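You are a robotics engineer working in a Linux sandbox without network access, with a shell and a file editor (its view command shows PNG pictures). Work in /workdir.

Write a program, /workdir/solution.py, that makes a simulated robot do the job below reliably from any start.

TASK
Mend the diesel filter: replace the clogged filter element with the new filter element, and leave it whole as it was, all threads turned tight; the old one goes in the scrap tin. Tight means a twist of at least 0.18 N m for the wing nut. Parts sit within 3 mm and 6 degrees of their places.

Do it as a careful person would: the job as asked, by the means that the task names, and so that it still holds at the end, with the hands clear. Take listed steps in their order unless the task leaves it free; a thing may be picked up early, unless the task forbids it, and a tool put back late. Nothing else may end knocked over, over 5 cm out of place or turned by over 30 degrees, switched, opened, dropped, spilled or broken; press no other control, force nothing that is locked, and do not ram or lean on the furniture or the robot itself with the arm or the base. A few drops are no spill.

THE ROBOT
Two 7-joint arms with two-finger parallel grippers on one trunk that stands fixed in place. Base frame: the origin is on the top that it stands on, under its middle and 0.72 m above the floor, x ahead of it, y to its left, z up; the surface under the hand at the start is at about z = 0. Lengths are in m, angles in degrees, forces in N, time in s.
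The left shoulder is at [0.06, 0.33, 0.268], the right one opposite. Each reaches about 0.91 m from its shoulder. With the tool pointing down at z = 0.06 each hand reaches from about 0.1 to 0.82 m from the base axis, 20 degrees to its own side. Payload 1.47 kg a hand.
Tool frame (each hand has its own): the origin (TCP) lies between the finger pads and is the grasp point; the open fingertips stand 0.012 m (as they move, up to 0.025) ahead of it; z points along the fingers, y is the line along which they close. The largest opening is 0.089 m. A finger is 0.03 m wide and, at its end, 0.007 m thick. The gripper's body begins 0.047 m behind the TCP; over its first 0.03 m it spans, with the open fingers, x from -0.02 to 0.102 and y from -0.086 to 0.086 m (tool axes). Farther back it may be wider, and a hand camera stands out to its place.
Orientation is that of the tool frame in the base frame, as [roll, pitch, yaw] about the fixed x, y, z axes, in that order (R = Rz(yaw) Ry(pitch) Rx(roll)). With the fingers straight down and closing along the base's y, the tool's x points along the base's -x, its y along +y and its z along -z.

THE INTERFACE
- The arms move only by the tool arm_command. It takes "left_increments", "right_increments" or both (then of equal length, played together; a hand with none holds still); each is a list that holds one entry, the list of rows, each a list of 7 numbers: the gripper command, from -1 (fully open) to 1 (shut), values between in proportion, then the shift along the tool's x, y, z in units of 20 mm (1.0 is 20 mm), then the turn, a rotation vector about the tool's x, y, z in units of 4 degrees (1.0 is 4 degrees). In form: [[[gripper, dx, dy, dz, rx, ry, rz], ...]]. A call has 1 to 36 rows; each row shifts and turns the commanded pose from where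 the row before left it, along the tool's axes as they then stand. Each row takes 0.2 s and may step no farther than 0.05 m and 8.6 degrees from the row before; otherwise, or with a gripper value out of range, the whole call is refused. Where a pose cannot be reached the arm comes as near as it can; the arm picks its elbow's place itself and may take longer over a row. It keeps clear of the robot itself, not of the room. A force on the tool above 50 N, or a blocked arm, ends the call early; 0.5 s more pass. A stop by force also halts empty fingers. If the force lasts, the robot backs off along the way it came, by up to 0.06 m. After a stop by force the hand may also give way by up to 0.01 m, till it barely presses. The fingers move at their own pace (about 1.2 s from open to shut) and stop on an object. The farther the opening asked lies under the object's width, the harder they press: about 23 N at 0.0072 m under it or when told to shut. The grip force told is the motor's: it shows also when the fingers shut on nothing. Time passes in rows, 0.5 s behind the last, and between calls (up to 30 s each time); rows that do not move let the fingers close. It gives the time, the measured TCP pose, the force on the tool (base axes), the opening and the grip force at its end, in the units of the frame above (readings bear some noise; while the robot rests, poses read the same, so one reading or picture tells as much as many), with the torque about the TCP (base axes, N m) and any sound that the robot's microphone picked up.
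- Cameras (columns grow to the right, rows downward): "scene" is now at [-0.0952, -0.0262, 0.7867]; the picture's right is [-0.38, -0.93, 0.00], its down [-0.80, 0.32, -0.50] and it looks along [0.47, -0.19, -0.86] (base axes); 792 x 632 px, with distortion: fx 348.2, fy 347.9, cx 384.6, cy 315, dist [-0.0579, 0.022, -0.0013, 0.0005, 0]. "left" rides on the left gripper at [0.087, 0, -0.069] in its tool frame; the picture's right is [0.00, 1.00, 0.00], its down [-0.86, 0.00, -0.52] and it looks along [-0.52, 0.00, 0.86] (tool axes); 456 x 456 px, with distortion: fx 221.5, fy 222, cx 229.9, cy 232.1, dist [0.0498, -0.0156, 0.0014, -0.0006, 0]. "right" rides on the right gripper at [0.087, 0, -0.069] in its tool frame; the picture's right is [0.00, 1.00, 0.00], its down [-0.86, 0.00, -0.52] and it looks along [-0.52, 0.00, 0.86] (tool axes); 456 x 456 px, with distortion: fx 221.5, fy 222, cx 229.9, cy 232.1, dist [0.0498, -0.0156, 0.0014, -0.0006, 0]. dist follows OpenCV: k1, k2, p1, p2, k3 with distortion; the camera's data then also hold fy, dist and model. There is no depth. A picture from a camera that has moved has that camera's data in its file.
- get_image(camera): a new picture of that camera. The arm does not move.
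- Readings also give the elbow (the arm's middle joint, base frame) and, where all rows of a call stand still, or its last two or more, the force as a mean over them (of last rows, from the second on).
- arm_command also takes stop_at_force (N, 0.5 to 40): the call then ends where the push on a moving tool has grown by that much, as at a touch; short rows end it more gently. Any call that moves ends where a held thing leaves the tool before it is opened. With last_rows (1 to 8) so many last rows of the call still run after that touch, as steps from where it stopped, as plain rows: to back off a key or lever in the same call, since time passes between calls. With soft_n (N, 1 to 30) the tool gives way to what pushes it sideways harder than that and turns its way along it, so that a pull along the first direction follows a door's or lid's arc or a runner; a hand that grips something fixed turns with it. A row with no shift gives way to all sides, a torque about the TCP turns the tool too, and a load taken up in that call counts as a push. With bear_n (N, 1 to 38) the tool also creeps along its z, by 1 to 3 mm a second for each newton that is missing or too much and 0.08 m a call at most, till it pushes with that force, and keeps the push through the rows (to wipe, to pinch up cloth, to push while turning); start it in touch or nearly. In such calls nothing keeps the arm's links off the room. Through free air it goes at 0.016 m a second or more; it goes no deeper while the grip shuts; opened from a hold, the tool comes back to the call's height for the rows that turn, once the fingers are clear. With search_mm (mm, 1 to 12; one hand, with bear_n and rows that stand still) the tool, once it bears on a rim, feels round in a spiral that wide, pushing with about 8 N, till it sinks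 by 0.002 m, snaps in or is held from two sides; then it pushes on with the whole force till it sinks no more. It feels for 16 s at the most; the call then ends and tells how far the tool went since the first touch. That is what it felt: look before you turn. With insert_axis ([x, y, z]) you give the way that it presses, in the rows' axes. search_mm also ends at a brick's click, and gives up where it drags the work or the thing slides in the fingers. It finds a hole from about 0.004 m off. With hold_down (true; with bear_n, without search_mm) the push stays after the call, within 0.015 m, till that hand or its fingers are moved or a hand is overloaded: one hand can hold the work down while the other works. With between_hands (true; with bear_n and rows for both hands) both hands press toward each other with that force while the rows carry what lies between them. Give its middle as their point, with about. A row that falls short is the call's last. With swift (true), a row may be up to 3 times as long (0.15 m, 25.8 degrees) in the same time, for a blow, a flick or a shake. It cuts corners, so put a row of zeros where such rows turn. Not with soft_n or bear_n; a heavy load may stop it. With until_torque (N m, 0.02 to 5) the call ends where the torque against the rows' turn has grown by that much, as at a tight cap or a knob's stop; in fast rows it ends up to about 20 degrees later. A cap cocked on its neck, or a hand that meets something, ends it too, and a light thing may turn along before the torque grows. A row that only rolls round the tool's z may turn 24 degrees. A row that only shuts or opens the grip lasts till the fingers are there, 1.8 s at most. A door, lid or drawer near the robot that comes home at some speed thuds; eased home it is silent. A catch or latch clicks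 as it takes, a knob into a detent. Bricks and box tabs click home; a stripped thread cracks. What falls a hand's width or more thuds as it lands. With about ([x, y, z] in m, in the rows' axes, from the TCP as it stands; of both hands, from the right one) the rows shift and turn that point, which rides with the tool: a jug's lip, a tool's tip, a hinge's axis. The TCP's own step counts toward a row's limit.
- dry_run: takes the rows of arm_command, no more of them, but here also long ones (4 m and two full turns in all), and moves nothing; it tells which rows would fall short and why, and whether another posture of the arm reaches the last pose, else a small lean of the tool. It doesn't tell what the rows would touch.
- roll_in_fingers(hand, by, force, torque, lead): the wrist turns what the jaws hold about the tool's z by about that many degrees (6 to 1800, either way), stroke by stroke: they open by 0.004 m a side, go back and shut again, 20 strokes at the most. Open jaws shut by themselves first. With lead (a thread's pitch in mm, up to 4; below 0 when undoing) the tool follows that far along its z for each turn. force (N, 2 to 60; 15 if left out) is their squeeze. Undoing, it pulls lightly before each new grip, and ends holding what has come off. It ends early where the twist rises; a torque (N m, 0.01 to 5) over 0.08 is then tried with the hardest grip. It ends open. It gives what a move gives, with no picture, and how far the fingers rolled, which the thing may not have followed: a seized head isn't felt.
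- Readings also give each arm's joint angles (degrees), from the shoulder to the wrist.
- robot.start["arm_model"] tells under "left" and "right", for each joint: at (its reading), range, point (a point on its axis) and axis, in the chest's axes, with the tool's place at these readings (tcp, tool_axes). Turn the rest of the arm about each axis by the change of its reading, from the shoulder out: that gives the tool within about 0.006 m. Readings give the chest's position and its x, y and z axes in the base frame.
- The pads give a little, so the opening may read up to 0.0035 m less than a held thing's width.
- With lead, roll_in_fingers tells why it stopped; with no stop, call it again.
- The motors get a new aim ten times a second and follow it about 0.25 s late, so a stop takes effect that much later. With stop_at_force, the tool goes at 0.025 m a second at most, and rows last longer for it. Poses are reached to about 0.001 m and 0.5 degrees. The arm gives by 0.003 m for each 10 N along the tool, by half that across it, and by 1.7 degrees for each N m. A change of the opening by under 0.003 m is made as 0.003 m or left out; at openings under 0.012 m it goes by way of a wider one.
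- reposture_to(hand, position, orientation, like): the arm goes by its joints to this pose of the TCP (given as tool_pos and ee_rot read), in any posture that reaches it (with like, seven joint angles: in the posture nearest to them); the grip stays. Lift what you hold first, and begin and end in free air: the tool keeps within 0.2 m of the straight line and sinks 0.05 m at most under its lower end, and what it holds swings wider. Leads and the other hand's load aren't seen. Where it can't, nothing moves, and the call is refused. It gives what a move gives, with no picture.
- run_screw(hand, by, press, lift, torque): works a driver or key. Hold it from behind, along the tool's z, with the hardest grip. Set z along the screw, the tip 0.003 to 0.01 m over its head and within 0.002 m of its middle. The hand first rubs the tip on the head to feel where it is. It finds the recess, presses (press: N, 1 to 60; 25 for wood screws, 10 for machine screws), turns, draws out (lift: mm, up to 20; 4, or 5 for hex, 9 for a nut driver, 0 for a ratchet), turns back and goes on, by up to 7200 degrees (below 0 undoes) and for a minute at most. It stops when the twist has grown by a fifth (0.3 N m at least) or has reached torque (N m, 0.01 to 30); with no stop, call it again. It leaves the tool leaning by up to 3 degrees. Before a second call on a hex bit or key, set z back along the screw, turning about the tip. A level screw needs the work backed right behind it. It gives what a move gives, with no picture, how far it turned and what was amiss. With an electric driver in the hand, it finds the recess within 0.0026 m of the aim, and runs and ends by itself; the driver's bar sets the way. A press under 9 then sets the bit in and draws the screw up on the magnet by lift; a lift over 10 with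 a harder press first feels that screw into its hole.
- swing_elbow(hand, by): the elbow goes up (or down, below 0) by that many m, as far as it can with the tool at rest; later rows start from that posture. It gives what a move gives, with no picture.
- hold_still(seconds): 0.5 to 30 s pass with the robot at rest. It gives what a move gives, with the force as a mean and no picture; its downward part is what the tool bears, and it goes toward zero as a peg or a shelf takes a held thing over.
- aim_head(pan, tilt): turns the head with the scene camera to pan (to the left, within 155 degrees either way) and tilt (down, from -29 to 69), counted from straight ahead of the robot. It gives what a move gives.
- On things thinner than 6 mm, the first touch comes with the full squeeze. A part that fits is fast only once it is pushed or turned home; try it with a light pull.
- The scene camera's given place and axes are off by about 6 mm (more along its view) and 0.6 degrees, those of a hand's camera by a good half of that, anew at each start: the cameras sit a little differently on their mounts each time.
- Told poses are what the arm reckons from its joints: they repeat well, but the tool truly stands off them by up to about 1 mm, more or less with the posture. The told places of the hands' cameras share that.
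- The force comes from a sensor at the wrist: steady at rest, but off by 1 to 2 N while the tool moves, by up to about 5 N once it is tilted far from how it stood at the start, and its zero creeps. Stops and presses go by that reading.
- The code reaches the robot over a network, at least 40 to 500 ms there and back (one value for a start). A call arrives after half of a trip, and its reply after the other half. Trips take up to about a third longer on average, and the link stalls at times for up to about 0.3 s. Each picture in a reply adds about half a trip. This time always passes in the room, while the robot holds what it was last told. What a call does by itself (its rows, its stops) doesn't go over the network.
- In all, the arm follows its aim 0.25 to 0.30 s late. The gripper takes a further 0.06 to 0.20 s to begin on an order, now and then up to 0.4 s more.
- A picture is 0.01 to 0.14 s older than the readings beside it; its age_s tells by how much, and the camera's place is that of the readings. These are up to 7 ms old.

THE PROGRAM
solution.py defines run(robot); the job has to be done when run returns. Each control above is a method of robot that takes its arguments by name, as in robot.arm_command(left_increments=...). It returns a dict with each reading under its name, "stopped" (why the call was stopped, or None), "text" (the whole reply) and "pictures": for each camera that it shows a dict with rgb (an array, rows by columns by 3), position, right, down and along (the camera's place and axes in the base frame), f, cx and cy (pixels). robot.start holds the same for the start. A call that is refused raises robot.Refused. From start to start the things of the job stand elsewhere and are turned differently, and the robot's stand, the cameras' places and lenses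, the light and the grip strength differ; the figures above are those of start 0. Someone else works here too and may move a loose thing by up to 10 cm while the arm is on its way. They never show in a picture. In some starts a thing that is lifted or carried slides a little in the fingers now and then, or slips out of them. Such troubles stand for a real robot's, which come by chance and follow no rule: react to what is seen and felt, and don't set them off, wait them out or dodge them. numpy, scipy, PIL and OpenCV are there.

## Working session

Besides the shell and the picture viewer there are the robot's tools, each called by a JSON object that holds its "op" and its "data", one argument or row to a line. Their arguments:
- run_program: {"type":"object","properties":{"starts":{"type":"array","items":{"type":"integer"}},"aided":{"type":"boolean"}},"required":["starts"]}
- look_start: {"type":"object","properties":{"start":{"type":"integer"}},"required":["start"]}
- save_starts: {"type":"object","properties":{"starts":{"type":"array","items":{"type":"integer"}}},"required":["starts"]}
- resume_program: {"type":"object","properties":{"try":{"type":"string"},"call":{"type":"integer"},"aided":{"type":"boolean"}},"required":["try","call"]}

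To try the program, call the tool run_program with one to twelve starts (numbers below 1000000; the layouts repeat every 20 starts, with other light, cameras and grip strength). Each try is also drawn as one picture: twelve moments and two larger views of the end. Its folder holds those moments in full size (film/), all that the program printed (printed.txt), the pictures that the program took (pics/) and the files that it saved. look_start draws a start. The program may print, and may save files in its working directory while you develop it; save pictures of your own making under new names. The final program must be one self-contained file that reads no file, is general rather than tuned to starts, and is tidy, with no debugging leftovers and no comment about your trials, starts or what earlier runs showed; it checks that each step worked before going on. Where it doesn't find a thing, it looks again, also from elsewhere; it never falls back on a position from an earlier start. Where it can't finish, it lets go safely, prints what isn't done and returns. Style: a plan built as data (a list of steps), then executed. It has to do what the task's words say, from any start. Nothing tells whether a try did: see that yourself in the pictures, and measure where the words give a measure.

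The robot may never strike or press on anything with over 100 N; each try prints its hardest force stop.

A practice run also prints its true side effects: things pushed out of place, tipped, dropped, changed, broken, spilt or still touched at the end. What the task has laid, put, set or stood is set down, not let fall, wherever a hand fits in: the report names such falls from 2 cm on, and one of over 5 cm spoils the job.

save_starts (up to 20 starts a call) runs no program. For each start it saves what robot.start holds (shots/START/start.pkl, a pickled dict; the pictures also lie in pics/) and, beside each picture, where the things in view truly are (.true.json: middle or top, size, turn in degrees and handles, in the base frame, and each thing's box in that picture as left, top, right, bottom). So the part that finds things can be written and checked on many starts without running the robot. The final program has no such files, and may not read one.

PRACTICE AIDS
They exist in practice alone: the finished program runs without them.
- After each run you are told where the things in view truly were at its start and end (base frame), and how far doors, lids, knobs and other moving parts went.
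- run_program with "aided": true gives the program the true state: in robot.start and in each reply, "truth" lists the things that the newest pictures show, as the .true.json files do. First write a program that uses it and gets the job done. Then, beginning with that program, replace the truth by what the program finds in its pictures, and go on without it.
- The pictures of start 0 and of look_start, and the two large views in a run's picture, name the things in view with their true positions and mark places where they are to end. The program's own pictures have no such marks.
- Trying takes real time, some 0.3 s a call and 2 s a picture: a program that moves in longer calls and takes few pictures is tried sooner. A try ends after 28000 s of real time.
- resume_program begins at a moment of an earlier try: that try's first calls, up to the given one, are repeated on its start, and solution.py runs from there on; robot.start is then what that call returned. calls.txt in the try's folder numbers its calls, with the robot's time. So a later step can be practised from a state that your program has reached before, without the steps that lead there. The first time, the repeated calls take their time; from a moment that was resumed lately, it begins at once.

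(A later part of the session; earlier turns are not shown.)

```bash
cd /workdir && ls && cat build.sh && wc -l src/* && cat src/10_geometry.py src/30_motion.py
```

```text
build.sh
dev
last.sh
lg.sh
mont.py
pics
runs
shots
solution.py
src
start0
summ.py
#!/bin/bash
# usage: build.sh [dev [drops]]
cd /workdir; cat src/[0-9]*.py > solution.py
if [ "$1" = dev ]; then sed "s/^DROPS = 0/DROPS = ${2:-0}/" dev/harness.py >> solution.py; fi
python3 -m pyflakes solution.py 2>/dev/null; python3 -c "exec(open('/workdir/solution.py').read())" && wc -l solution.py
  232 src/10_geometry.py
  394 src/20_vision.py
  169 src/30_motion.py
  234 src/40_bench.py
  575 src/50_job.py
 1604 total
from contextlib import suppress
from dataclasses import dataclass
from functools import cached_property, lru_cache
from itertools import chain
from typing import NamedTuple

import cv2
import numpy as np
from scipy.spatial.transform import Rotation

MM = 0.001
UP = np.array([0.0, 0.0, 1.0])


# ---------------------------------------------------------------- geometry

def turn(axes, degrees):
    return Rotation.from_euler(axes, degrees, degrees=True).as_matrix()


def at(point, z):
    """The point moved to the height z."""
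    return np.array([point[0], point[1], z], float)


def length(vectors):
    return np.sqrt(np.einsum('...i,...i', vectors, vectors))


def unit(vectors):
    return vectors / np.maximum(length(vectors), 1e-12)[..., None]


def heading(vector):
    return float(np.degrees(np.arctan2(vector[1], vector[0])))


def wrapped(degrees, period=360):
    return (degrees + period / 2) % period - period / 2


def lattice(*axes):
    return np.stack(np.meshgrid(*axes, indexing='ij'), -1).reshape(-1, len(axes))


def patch(middle, half, spacing):
    """A square grid of spots (x, y) round the middle."""
    return middle[:2] + lattice(*[np.arange(-half, half + 1e-6, spacing)] * 2)


class Pose:
    """A frame: its origin and its axes (as columns) in the frame above it."""

    def __init__(self, origin=(0, 0, 0), axes=np.eye(3)):
        self.origin, self.axes = np.array(origin, float), np.array(axes, float)

    def outward(self, points):
        return points @ self.axes.T + self.origin

    def inward(self, points):
        return (points - self.origin) @ self.axes

    def __matmul__(self, other):
        return Pose(self.outward(other.origin), self.axes @ other.axes)

    def inverse(self):
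        return Pose(-self.origin @ self.axes, self.axes.T)

    def nudged(self, step):
        """Shifted by step[:3] and turned about its origin by the rotation vector step[3:]."""
        return Pose(self.origin + step[:3], Rotation.from_rotvec(step[3:]).as_matrix() @ self.axes)

    @property
    def tilt(self):
        return float(np.degrees(np.arccos(np.clip(self.axes[2, 2], -1, 1))))


# ---------------------------------------------------------------- shapes

class Piece:
    """A solid made from an outline (mm, counter-clockwise, across and up).

    The outline is swept round the z axis, or round a rectangular core of the given half
    sides. With a thickness it is a flat blade in the xz plane instead, mirrored in x.
    So many last corners of the outline as `dark` tells lie too deep inside to be seen.
    """
    CELL = 0.25 * MM
    RIM = 0.02

    def __init__(self, outline, core=(0, 0), thickness=0, dark=0, place=Pose()):
        self.outline, self.core = np.array(outline, float) * MM, np.array(core, float) * MM
        self.thickness, self.lit, self.place = thickness * MM, self.outline[:len(outline) - dark], place
        self.corner = np.array([-self.RIM, self.outline[:, 1].min() - self.RIM])
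        cells = np.ceil((self.outline.max(0) + self.RIM - self.corner) / self.CELL).astype(int)
        solid = np.zeros(cells[::-1], np.uint8)
        for side in (1, -1):
            cv2.fillPoly(solid, [np.rint((self.outline * [side, 1] - self.corner) / self.CELL).astype(np.int32)], 1)
        outside, inside = (cv2.distanceTransform(m, cv2.DIST_L2, 5) for m in (1 - solid, solid))
        self.chart = (outside - np.maximum(inside - 1, 0)).T * self.CELL

    def distance(self, points):
        """Signed distance from the surface."""
        p = self.place.inward(points)
        x, y = np.abs(p[..., 0]), np.abs(p[..., 1])
        across = x if self.thickness else np.hypot(np.maximum(x - self.core[0], 0), np.maximum(y - self.core[1], 0))
        i, j = (across - self.corner[0]) / self.CELL, (p[..., 2] - self.corner[1]) / self.CELL
        ic, jc = np.minimum(i, self.chart.shape[0] - 1), np.clip(j, 0, self.chart.shape[1] - 1)
        distance = self.chart[(ic + 0.5).astype(int), (jc + 0.5).astype(int)] + np.hypot(i - ic, j - jc) * self.CELL
        return np.maximum(distance, y - self.thickness / 2) if self.thickness else distance

    def sides(self):
        return zip(self.outline, np.roll(self.outline, -1, 0))

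    def ring(self, radius, z, spacing):
        count = 4 * int(np.clip(np.ceil(1.6 * radius / spacing), 1 if self.core.any() else 3, 16))
        angles = (np.arange(count) + 0.5) * 2 * np.pi / count
        rays = np.c_[np.cos(angles), np.sin(angles)]
        corners = np.c_[radius / np.cos(np.pi / count) * rays + np.sign(rays) * self.core, np.full(count, z)]
        return list(zip(corners, np.roll(corners, -1, 0)))

    def creases(self, spacing):
        """The sharp edges, as pairs of end points."""
        if self.thickness:
            half = self.thickness / 2
            return [(np.array([m * a[0], y0, a[1]]), np.array([m * c[0], y1, c[1]])) for a, b in self.sides()
                    for m in (1, -1) for y0, c, y1 in ((half, b, half), (-half, b, -half), (half, a, -half))]
        return [line for radius, z in self.lit if radius > 0 for line in self.ring(radius, z, spacing)]

    def contours(self, eye):
        """The lines along which the swept faces turn away from the eye, as pairs of end points."""
        if self.thickness or self.core.any():
            return []
        eye, lines = self.place.inward(eye), []
        for (r0, z0), (r1, z1) in self.sides():
            if z1 - z0 > 2.5 * MM:
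                cosine = (r0 + (r1 - r0) * (eye[2] - z0) / (z1 - z0)) / max(np.hypot(eye[0], eye[1]), 1e-9)
                for angle in np.arctan2(eye[1], eye[0]) + np.arccos(cosine) * np.array([1, -1]) if abs(cosine) < 1 else ():
                    ray = np.array([np.cos(angle), np.sin(angle), 0])
                    lines.append((r0 * ray + z0 * UP, r1 * ray + z1 * UP))
        return lines

    def strokes(self, lines, spacing):
        """Cuts lines into short strokes: their middles and their spans."""
        middles, spans = [np.zeros((0, 3))], [np.zeros((0, 3))]
        for a, b in lines:
            count = max(1, round(length(b - a) / spacing))
            middles.append(a + np.outer((np.arange(count) + 0.5) / count, b - a))
            spans.append(np.tile((b - a) / count, (count, 1)))
        return self.place.outward(np.vstack(middles)), np.vstack(spans) @ self.place.axes.T

    def faces(self, spacing):
        """Points spread over the surface, with their outward normals."""
        if self.thickness:
            middle = self.outline.mean(0)
            spots = np.vstack([[middle], middle + 0.6 * (self.outline - middle)])
            found = [(m * x, s * self.thickness / 2, z, 0, s, 0) for x, z in spots for m in (1, -1) for s in (1, -1)]
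        else:
            found = []
            for a, b in self.sides():
                count, (dr, dz) = round(length(b - a) / spacing + 0.2), unit(b - a)
                for radius, z in a + np.outer((np.arange(count) + 0.5) / max(count, 1), b - a):
                    if radius > 0:
                        middles = self.strokes(self.ring(radius, z, spacing), spacing)
                        points, spans = self.place.inward(middles[0]), unit(middles[1] @ self.place.axes)
                        found += list(np.c_[points, dz * spans[:, 1], -dz * spans[:, 0], np.full(len(points), -dr)])
        found = np.array(found).reshape(-1, 6)
        return self.place.outward(found[:, :3]), found[:, 3:] @ self.place.axes.T


class Shape:
    """A rigid thing made of pieces; its origin is the middle of its foot."""

    def __init__(self, *pieces, spacing):
        self.pieces, self.spacing = pieces, spacing * MM
        self.creases = self._join(p.strokes(p.creases(self.spacing), self.spacing) for p in pieces)
        self.skin, self.normals = self._join(p.faces(2 * self.spacing) for p in pieces)
        self.hull = np.vstack([self.creases[0], self.skin])
        self.middle = UP * (self.hull[:, 2].max() + self.hull[:, 2].min()) / 2
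        self.height = self.hull[:, 2].max()
        self.radius = length(self.hull[:, :2]).max()
        self.reach = length(self.hull - self.middle).max()

    @staticmethod
    def _join(pairs):
        return tuple(np.vstack(column) for column in zip(*pairs))

    def distance(self, points):
        return np.min([piece.distance(points) for piece in self.pieces], axis=0)

    def edges(self, eye):
        """The strokes that may show as edges from the eye: their middles and their spans."""
        return self._join([self.creases] + [p.strokes(p.contours(eye), self.spacing) for p in self.pieces])

    def hides(self, points, eye, steps=24):
        """Whether the shape stands between each of the points and the eye."""
        rays = unit(eye - points)
        nearest = np.sum((self.middle - points) * rays, -1)
        chord = np.sqrt(np.maximum(self.reach ** 2 - length(self.middle - points) ** 2 + nearest ** 2, 0))
        first, last = np.maximum(nearest - chord, 0.8 * MM), nearest + chord
        crossing, hidden = np.flatnonzero(last > first), np.zeros(len(points), bool)
        way = first[crossing, None] + (last - first)[crossing, None] * np.linspace(0, 1, steps) ** 1.6
        marched = points[crossing, None] + way[..., None] * rays[crossing, None]
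        hidden[crossing] = (self.distance(marched) < -0.3 * MM).any(-1)
        return hidden


def tube(inner, outer, height):
    return [(inner, 0), (outer, 0), (outer, height), (inner, height)]


def nipple(side):
    outline = [(0, 35), (9, 35), (9, 50), (4.5, 50), (4.5, 68), (0, 68)]
    return Piece(outline, place=Pose(28.5 * MM * UP, turn('y', 90 * side)))


def bolt_hole(x, y):
    return Piece([(0, 11), (4.5, 12), (0, 12)], place=Pose((x * MM, y * MM, 0)))


NUT = Shape(Piece([(5.1, 0), (10.4, 0), (8.6, 12), (5.1, 12)]),
            Piece([(9.6, 2.6), (20, 6.3), (24.5, 16.6), (21, 23.5), (13.6, 23.1), (8.4, 12)], thickness=4), spacing=2)
WASHER = Shape(Piece(tube(6, 14.9, 5)), spacing=2)
COVER = Shape(Piece([(32.5, 6), (37, 6), (37, 0), (40, 0), (40, 8.7), (36.1, 9), (35.8, 47.6), (32.3, 54), (12, 54),
                     (12, 69), (6, 69), (6, 50), (32.5, 50)], dark=2), spacing=4)
PLATE = Shape(Piece([(5.7, 0), (21.8, 0), (22, 2.8), (10, 3), (9.8, 14), (5.7, 14)]), spacing=2.5)
ELEMENT = Shape(Piece([(9.4, 0), (25.9, 0), (25.9, 2.4), (25.9, 67.6), (25.9, 70), (9.4, 70)]), spacing=4)
BODY = Shape(Piece(tube(0, 1, 12), core=(69, 44)),
             Piece([(0, 12), (35.7, 12), (35.7, 62), (31.4, 62), (31.4, 20), (0, 20)]),
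             Piece([(0, 20), (5, 20), (5, 136), (3.3, 138), (0, 138)]),
             nipple(1), nipple(-1), *(bolt_hole(x, y) for x in (57, -57) for y in (32, -32)), spacing=4)
TIN = Shape(Piece([(0, 0), (9, 0), (10.5, 35), (7.5, 34.5), (6.4, 3), (0, 3)], core=(44.4, 39.4)), spacing=6)
BOARD = Shape(Piece(tube(0, 1, 15), core=(162.5, 133.5)), spacing=12)


# ---------------------------------------------------------------- motion

FULLY_OPEN = 0.0887
PLAY = np.diag([0.0004] * 3 + [0.004] * 3) ** 2     # the variance with which an arm rests off its aim


class Trouble(Exception):
    """Something did not go as it should."""


class Stance(NamedTuple):
    """A pose of the tool and an opening of its jaws.

    At yaw 0 the tool points down and closes along y, with its camera on the robot's side.
    Lean tips it about the line along which it closes, so that the camera rises.
    """
    position: np.ndarray
    yaw: float
    lean: float = 0.0
    opening: float = FULLY_OPEN
    roll: float = 0.0

    @property
    def pose(self):
        return Pose(self.position, turn('ZXY', [self.yaw, self.roll, 180 + self.lean]))

    def but(self, **changes):
        return self._replace(**changes)

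    def posed(self, pose):
        """The stance with that pose, and with its yaw wound like this one's."""
        yaw, roll, pitch = Rotation.from_matrix(pose.axes).as_euler('ZXY', degrees=True)
        return Stance(pose.origin, self.yaw + wrapped(yaw - self.yaw), wrapped(pitch - 180), self.opening, roll)

    def gap(self, pose):
        """How far the stance is from the pose; a degree counts as a millimetre."""
        step = pose.inverse() @ self.pose
        return length(step.origin) + np.degrees(Rotation.from_matrix(step.axes).magnitude()) * MM

    def shifted(self, step):
        return self.but(position=self.position + step)

    def at_height(self, z):
        return self.but(position=at(self.position, z))

    def toward(self, goal, step=0.03, swing=8.0):
        """The stances on the straight way to the goal, at most step (m) and swing (degrees) apart."""
        first, last = (np.array([*s.position, s.yaw, s.lean, s.roll]) for s in (self, goal))
        count = int(np.ceil(max(length((last - first)[:3]) / step, length((last - first)[3:]) / swing, 1) - 1e-6))
        return [Stance(row[:3].round(4), row[3], row[4], goal.opening, row[5]) for row in np.linspace(first, last, count + 1)[1:]]

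    def through(self, goals, step=0.03, swing=8.0):
        return [stance for start, goal in zip([self, *goals], goals) for stance in start.toward(goal, step, swing)]


@lru_cache(maxsize=None)
def hand_hull(millimetres):
    """Points on the fingers, the gripper, its camera and the wrist, in the tool's frame, at that opening."""
    gap, tip, parts = millimetres * MM / 2, fingertip(millimetres * MM), []
    for back in np.arange(0, tip + 0.047, 0.006):
        outer = min(gap + np.interp(back, *FINGER.T), 0.086)
        parts.append(lattice(np.linspace(-0.015, 0.015, 5), [-outer, -gap, gap, outer], [tip - back]))
    parts.append(lattice([-0.023, 0, 0.023], np.linspace(-0.088, 0.088, 13), [-0.045, -0.061, -0.077]))
    parts.append(lattice(np.linspace(0.04, 0.105, 5), np.linspace(-0.06, 0.06, 9), [-0.045, -0.077]))
    parts.append(lattice([-0.044, 0.05, 0.105], np.linspace(-0.06, 0.06, 7), [-0.09, -0.11, -0.135, -0.16]))
    parts.append(lattice([-0.05, 0, 0.05], [-0.05, 0, 0.05], np.linspace(-0.32, -0.185, 6)))
    return np.vstack(parts)


def outline(stance):
    """The hand's hull in that stance, in the base frame."""
    return stance.pose.outward(hand_hull(round(stance.opening / MM)))


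class Hand:
    """One arm with its gripper and its camera.

    The arm adds each step to its aim, which it doesn't tell; so the aim is kept count of here.
    """

    def __init__(self, robot, side):
        self.robot, self.side, self.reading, self.mount = robot, side, robot.start, Mount()
        self.reset(Stance(np.zeros(3), 0).posed(self.pose))

    def read(self, name):
        return np.array(self.reading[f'{self.side}_{name}'], float)

    @property
    def pose(self):
        return Pose(self.read('tool_pos'), turn('xyz', self.read('ee_rot')))

    @property
    def opening(self):
        return float(self.read('width'))

    def miss(self, stance):
        return stance.gap(self.pose)

    def reset(self, aim):
        """Begins the count anew from a guess at the aim."""
        self.aim, self.anchor, self.doubt = aim, aim.position, 3 * PLAY

    def reckon(self):
        """Trues the aim by the reading, as a Kalman filter does; for use in free air."""
        pose, aim, lever = self.pose, self.aim.pose, np.eye(6)
        lever[:3, 3:] = np.cross(np.eye(3), aim.origin - self.anchor).T
        doubt = lever @ self.doubt @ lever.T + 0.05 * PLAY
        gain = doubt @ np.linalg.inv(doubt + PLAY)
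        error = np.r_[pose.origin - aim.origin, Rotation.from_matrix(pose.axes @ aim.axes.T).as_rotvec()]
        self.aim, self.anchor, self.doubt = self.aim.posed(aim.nudged(gain @ error)), aim.origin, doubt - gain @ doubt

    def rows(self, path):
        rows = []
        for before, after in zip([self.aim, *path], path):
            step = before.pose.inverse() @ after.pose
            spin = Rotation.from_matrix(step.axes).as_rotvec(degrees=True)
            rows.append([max(1 - 2 * after.opening / FULLY_OPEN, -1), *step.origin / 0.02, *spin / 4])
        return {f'{self.side}_increments': [np.round(rows, 6).tolist()]}

    def follow(self, path, **guard):
        """Goes through the stances; False if the guard (stop_at_force on an upright way, until_torque) ended that."""
        for first in range(0, len(path), 36):
            start, leg = self.aim, path[first:first + 36]
            self.reading = self.robot.arm_command(**self.rows(leg), **guard)
            self.aim, stopped, text = leg[-1], self.reading['stopped'], self.reading['text']
            if "on the row's line" in text:
                self.aim = min(leg, key=self.miss).at_height(self.pose.origin[2])
                self.doubt = self.doubt + PLAY * [0.3, 0.3, 3, 0, 0, 0]
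                return False
            if stopped or 'out of reach' in text or self.miss(self.aim) > 8 * MM:
                self.reset(min([start, *leg], key=self.miss).posed(self.pose).but(opening=leg[-1].opening))
                if 'grew' in text:
                    return False
                raise Trouble(f'the {self.side} arm did not get there: {stopped or "out of reach"}')
        return True

    def move(self, goal, step=0.03, swing=8.0, **guard):
        return self.follow(self.aim.toward(goal, step, swing), **guard)

    def set_jaws(self, opening):
        self.move(self.aim.but(opening=opening))

    def feel_down(self, z, step, force):
        """Sinks toward the height z till the force tells of a touch; gives how far above z that was."""
        self.move(self.aim.at_height(z), step, stop_at_force=force)
        return self.aim.position[2] - z

    def rest(self, seconds=0.5):
        self.reading = self.robot.hold_still(seconds=seconds)

    def reaches(self, goals):
        """Whether the arm can go through these stances from where it is."""
        try:
            return 'fall short' not in self.robot.dry_run(**self.rows(self.aim.through(goals, 0.2, 45)))['text']
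        except self.robot.Refused:
            return False

    def reposture(self, goal, joints):
        """Goes to the stance by the joints, into the posture nearest to the given joint angles."""
        orientation = Rotation.from_matrix(goal.pose.axes).as_euler('xyz', degrees=True)
        self.reading = self.robot.reposture_to(hand=self.side, position=goal.position.tolist(),
                                               orientation=orientation.tolist(), like=joints.tolist())
        self.reset(goal.but(opening=self.aim.opening).posed(self.pose))

    def look(self):
        picture = self.robot.get_image(camera=self.side)['pictures'][self.side]
        return View(picture, self.mount, self.pose, self.opening)
```

```bash
cd /workdir && cat src/40_bench.py
```

```text
# ---------------------------------------------------------------- the things and the room between them

def ways_up(step, most):
    """Attitudes of a round thing, about so many degrees apart, up to the given tilt."""
    found = []
    for tilt in np.arange(0, most + 1, step):
        span = 180 if tilt == most else 360
        yaws = np.linspace(0, span, max(1, round(span * np.sin(np.radians(tilt)) / step)), endpoint=False)
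        found += [turn('ZY', [yaw, tilt]) for yaw in yaws]
    return found


NUT_TILTS = [(x, 0) for x in range(-150, 181, 30)] + [(0, y) for y in (-55, -28, 28, 55)]


@dataclass(frozen=True)
class Kind:
    """How a thing looks and how it is handled; heights count from its foot."""
    title: str
    shape: Shape
    materials: tuple
    attitudes: list            # the ways in which it may lie
    seat: float = 0.0          # how far over the foot of the filter body it sits
    hold: float = 0.0          # the height of the grasp point when it is taken upright
    mouth: float = 0.0         # the height at which its hole begins to fit the stud closely
    waists: tuple = ()         # the heights at which it can be pinched when it lies
    rights: float = 20.0       # the tilt from which it rocks upright by itself
    period: float = 30.0       # the turn about its axis from one way to grip it to the next
    either_end: bool = False   # whether it is the same upside down

    @property
    def round(self):
        return self.period < 90


def element(title, materials):
    return Kind(title, ELEMENT, materials, ways_up(18, 90), 0.020, 0.075, waists=(0.013, 0.035, 0.057), either_end=True)


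KINDS = {
    'nut': Kind('wing nut', NUT, ('steel',), [turn('ZXY', [yaw, *tilt]) for yaw in range(0, 180, 20) for tilt in NUT_TILTS],
                0.130, 0.038, waists=(0.014,), rights=30, period=180),
    'washer': Kind('copper washer', WASHER, ('copper',), ways_up(22.5, 90), 0.125, 0.0257, waists=(0.0025,), rights=60,
                   either_end=True),
    'cover': Kind('filter cover', COVER, ('paint',), ways_up(22.5, 180), 0.0555, 0.084, 0.050, waists=(0.03,), rights=25),
    'plate': Kind('pressure plate', PLATE, ('brass',), ways_up(22.5, 180), 0.090, 0.029, waists=(0.0015,), rights=70),
    'old': element('clogged filter element', ('soot',)),
    'new': element('new filter element', ('paper', 'steel')),
    'tin': Kind('scrap tin', TIN, ('steel',), [turn('z', yaw) for yaw in range(0, 180, 12)], period=180),
    'body': Kind('filter body', BODY, ('steel',), [turn('z', yaw) for yaw in range(0, 180, 5)], period=180),
}

UPRIGHT = 8                 # a thing tilted less than this stands
ON_ITS_SIDE = 97            # the tilt at which a thing that was upside down is laid on the way to standing
YAW_RANGE = (-265, 30)      # what the right wrist turns through
GRAZE = 3 * MM              # heights are known so much better than places
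AMPLE = 12 * MM             # more room than this is no better


def windings(first, period):
    """The yaws within the wrist's range that lie a multiple of the period from the first."""
    low, high = YAW_RANGE
    return np.arange(low + (first - low) % period, high + 1e-6, period)


def thickness(thing, pose):
    """The opening at which the fingers of a tool at that pose meet the thing."""
    x, y, z = pose.inward(thing.points).T
    return 2 * float(np.abs(y[(np.abs(x) < 0.015) & (z < 0.0242)]).max(initial=0))


def footprint(load, lean):
    """The point under the middle of a load, from the grasp point at yaw 0 and that lean, and its radius round it."""
    points = Stance(np.zeros(3), 0, lean).pose.outward(load.points)
    foot = at((points.min(0) + points.max(0)) / 2, points[:, 2].min())
    return foot, length((points - foot)[:, :2]).max()


class Bench:
    """What is known of the things on the bench, and where that leaves room for the hand."""

    def __init__(self):
        self.board, self.things = None, {}

    def others(self, *names):
        return [thing for name, thing in self.things.items() if name not in names]

    def seat(self, name):
        """The part as it sits in the whole filter."""
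        return Thing(KINDS[name].shape, self.things['body'].pose @ Pose(KINDS[name].seat * UP))

    @property
    def stud_top(self):
        return self.things['body'].pose.outward(BODY.height * UP)

    def on_stud(self, name):
        pose = self.things[name].pose
        return length((pose.origin - self.stud_top)[:2]) < 6 * MM and pose.tilt < 2 * UPRIGHT

    def note(self, name, thing):
        """Notes where a thing is; what is on the stud goes along with the filter body."""
        if name == 'body':
            motion = thing.pose @ self.things[name].pose.inverse()
            self.things.update({part: old.carried(motion) for part, old in self.things.items() if self.on_stud(part)})
        self.things[name] = thing

    def stands(self, name):
        """Whether the thing stands upright on the board or beside it."""
        thing = self.things[name]
        inside = 'tin' in self.things and self.in_tin(thing)
        return thing.pose.tilt < UPRIGHT and thing.pose.origin[2] < BOARD.height + 2 * MM and not inside

    def levelled(self, name, thing):
        """A nearly upright thing, made quite so and set on the floor that it is near."""
        floors = np.array([0, BOARD.height, BOARD.height + 0.012, self.seat(name).pose.origin[2]])
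        z = thing.middle[2] - thing.shape.middle[2]
        floor = floors[np.argmin(np.abs(floors - z))]
        return Thing(thing.shape, Pose(at(thing.middle, floor if abs(floor - z) < 2.5 * MM else z),
                                       turn('z', heading(thing.pose.axes[:, 0]))))

    def in_tin(self, thing):
        return bool(np.all(np.abs(self.things['tin'].pose.inward(thing.middle)) < [0.04, 0.035, 0.05]))

    @staticmethod
    def room(clouds, things, ample=AMPLE):
        """For each cloud of points, its least distance from the things."""
        points = clouds.reshape(-1, 3)
        gaps = np.full(len(points), ample)
        for thing in things:
            near = np.flatnonzero(length(points - thing.middle) < thing.shape.reach + ample)
            gaps[near] = np.minimum(gaps[near], thing.distance(points[near]))
        return gaps.reshape(clouds.shape[:-1]).min(-1)

    def drawback(self, stance, positions, things):
        """What speaks against the stance at each of the positions, in mm of room; infinite where the hand doesn't fit.

        Nothing is known of what stands round the board, so the hand had better be high where it is far out.
        """
        clouds = outline(stance.but(position=GRAZE * UP)) + positions[:, None]
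        room, lowest = self.room(clouds, things), clouds[:, clouds[0, :, 2] < clouds[0, :, 2].min() + 0.02]
        ground = np.minimum(self.room(lowest, [self.board]), lowest[..., 2].min(-1))
        beyond = self.board.distance(clouds[:, ::7] * [1, 1, 0] + 0.007 * UP)
        exposed = np.mean((beyond > 0) * np.maximum(0.06 + beyond - clouds[:, ::7, 2], 0), -1)
        return np.where((room > 1.5 * MM) & (ground > GRAZE), (0.3 * exposed - room) / MM, np.inf)

    def plain_grips(self, name):
        """The ways to take a standing part from above, each with its drawback."""
        kind, thing = KINDS[name], self.things[name]
        position = thing.pose.outward(kind.hold * UP)
        yaws = windings(heading(thing.pose.axes[:, 0]) if not kind.round else 0, kind.period)
        width = thickness(thing, Stance(position, yaws[0]).pose)
        if self.on_stud(name):
            return [(0, Stance(position, yaws[yaws < 10].max(), 0, width + 0.016))]
        grips = [(penalty + 0.005 * abs(yaw), Stance(position, yaw, 0, width + slack))
                 for yaw in yaws for slack, penalty in ((0.016, 0), (0.008, 5))]
        return [(penalty + self.drawback(grip, position[None], self.others(name))[0], grip) for penalty, grip in grips]

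    def pinches(self, name, leans):
        """The ways to take a part across a level diameter, however it lies, each with its drawback."""
        kind, thing, found = KINDS[name], self.things[name], []
        axis = thing.pose.axes[:, 2]
        yaws = (windings(heading(axis), 180) if length(axis[:2]) > np.sin(np.radians(UPRIGHT)) else
                windings(heading(thing.pose.axes[:, 1]), kind.period))
        contacts = lattice([-0.008, 0, 0.008], [0], [0.004, 0.009, 0.014, 0.019])
        for yaw, lean, waist in lattice(yaws, leans, kind.waists):
            stance = Stance(thing.pose.outward(waist * UP), yaw, lean)
            width = thickness(thing, stance.pose)
            stance = stance.but(opening=min(width + 0.016, FULLY_OPEN))
            positions = stance.pose.outward(-contacts)
            costs = (self.drawback(stance, positions, self.others(name)) + (lean / 25) ** 2 + 60 * abs(waist - kind.shape.middle[2])
                     + 0.2 * length(contacts - 0.008 * UP) / MM + np.where(contacts[:, 2] < fingertip(width) - 0.004, 0, np.inf))
            found += [(cost, stance.but(position=position)) for cost, position in zip(costs, positions) if np.isfinite(cost)]
        return found

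    def turnings(self, name):
        """The ways to bring a part nearer to standing in the clear: drawback, grip, and the lean at which to let go."""
        kind, thing, found = KINDS[name], self.things[name], []
        leans = np.arange(-50, 86, 5)
        ups = np.array([Stance(UP, 0, lean).pose.axes[2] for lean in leans]).T
        for cost, grip in self.pinches(name, range(-40, 81, 10)):
            load = thing.carried(grip.pose.inverse())
            cosines = load.pose.axes[:, 2] @ ups
            tilts = np.degrees(np.arccos(np.clip(np.abs(cosines) if kind.either_end else cosines, -1, 1)))
            clear = np.min(hand_hull(round(thickness(load, Pose()) / MM)) @ ups, 0) - np.min(load.points @ ups, 0)
            costs = np.where(tilts <= kind.rights, 0.5 * tilts, 60 + np.abs(tilts - ON_ITS_SIDE)) + (leans / 25) ** 2
            best = np.argmin(np.where(clear > 0.5 * MM, costs, np.inf))
            if clear[best] > 0.5 * MM:
                found.append((cost + costs[best], grip, leans[best]))
        return found

    def landings(self, load, stance, spots, drawbacks, yaws, things):
        """Stances with that lean and opening that stand the load (in the tool's frame) on one of the spots."""
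        foot, found = footprint(load, stance.lean)[0], []
        for yaw in yaws if len(spots) else ():
            positions = spots - turn('z', yaw) @ foot
            costs = drawbacks + self.drawback(stance.but(yaw=yaw), positions, things) + 0.005 * abs(yaw - stance.yaw)
            for _ in range(3):
                best = np.argmin(costs)
                found.append((costs[best], stance.but(position=positions[best], yaw=yaw)))
                costs[length(spots - spots[best]) < 0.06] = np.inf
        return found

    def free_spots(self, radius, things):
        """The spots of the board that have room for something of that radius, and their drawbacks."""
        spots = board_spots(self.board, radius + 2 * MM, 0.012)
        free = self.room(spots[:, None] + np.outer(np.arange(0.001, 0.07, 0.006), UP), things, radius + 0.03) - radius
        inset = np.min(BOARD.hull.max(0)[:2] - np.abs(self.board.pose.inward(spots)[:, :2]), -1) - radius
        drawbacks = 20 * length((spots - self.stud_top)[:, :2]) - 0.4 * (free + np.minimum(inset, 0.015)) / MM
        return spots[free > 4 * MM], drawbacks[free > 4 * MM]

    def on_board(self, name, load, stance):
        """The ways to stand the part on a free spot of the board, each with its drawback; one is kept for the cover."""
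        things, booked = self.others(name), []
        if 'tin' in self.things:
            things.append(Thing(ELEMENT, self.things['tin'].pose))
        if name != 'cover' and 'cover' in self.things and self.on_stud('cover'):
            spots, drawbacks = self.free_spots(COVER.radius, things)
            booked = [Thing(COVER, Pose(spot)) for spot in spots[np.argsort(drawbacks)[:1]]]
        spots, drawbacks = self.free_spots(footprint(load, stance.lean)[1], things + booked)
        return self.landings(load, stance, spots, drawbacks, windings(0, 45), things)

    def into_tin(self, name, load, stance):
        """The ways to stand the part in the middle of the tin, each with its drawback."""
        tin = self.things['tin'].pose
        yaws = windings(heading(tin.axes[:, 0]), 45)
        return self.landings(load, stance, tin.outward(3 * MM * UP)[None], 0, yaws, self.others(name))


def best_first(options):
    """The options that have a finite drawback, without it, in its order."""
    return [option[1:] if len(option) > 2 else option[1]
            for option in sorted(options, key=lambda option: option[0]) if np.isfinite(option[0])]
```

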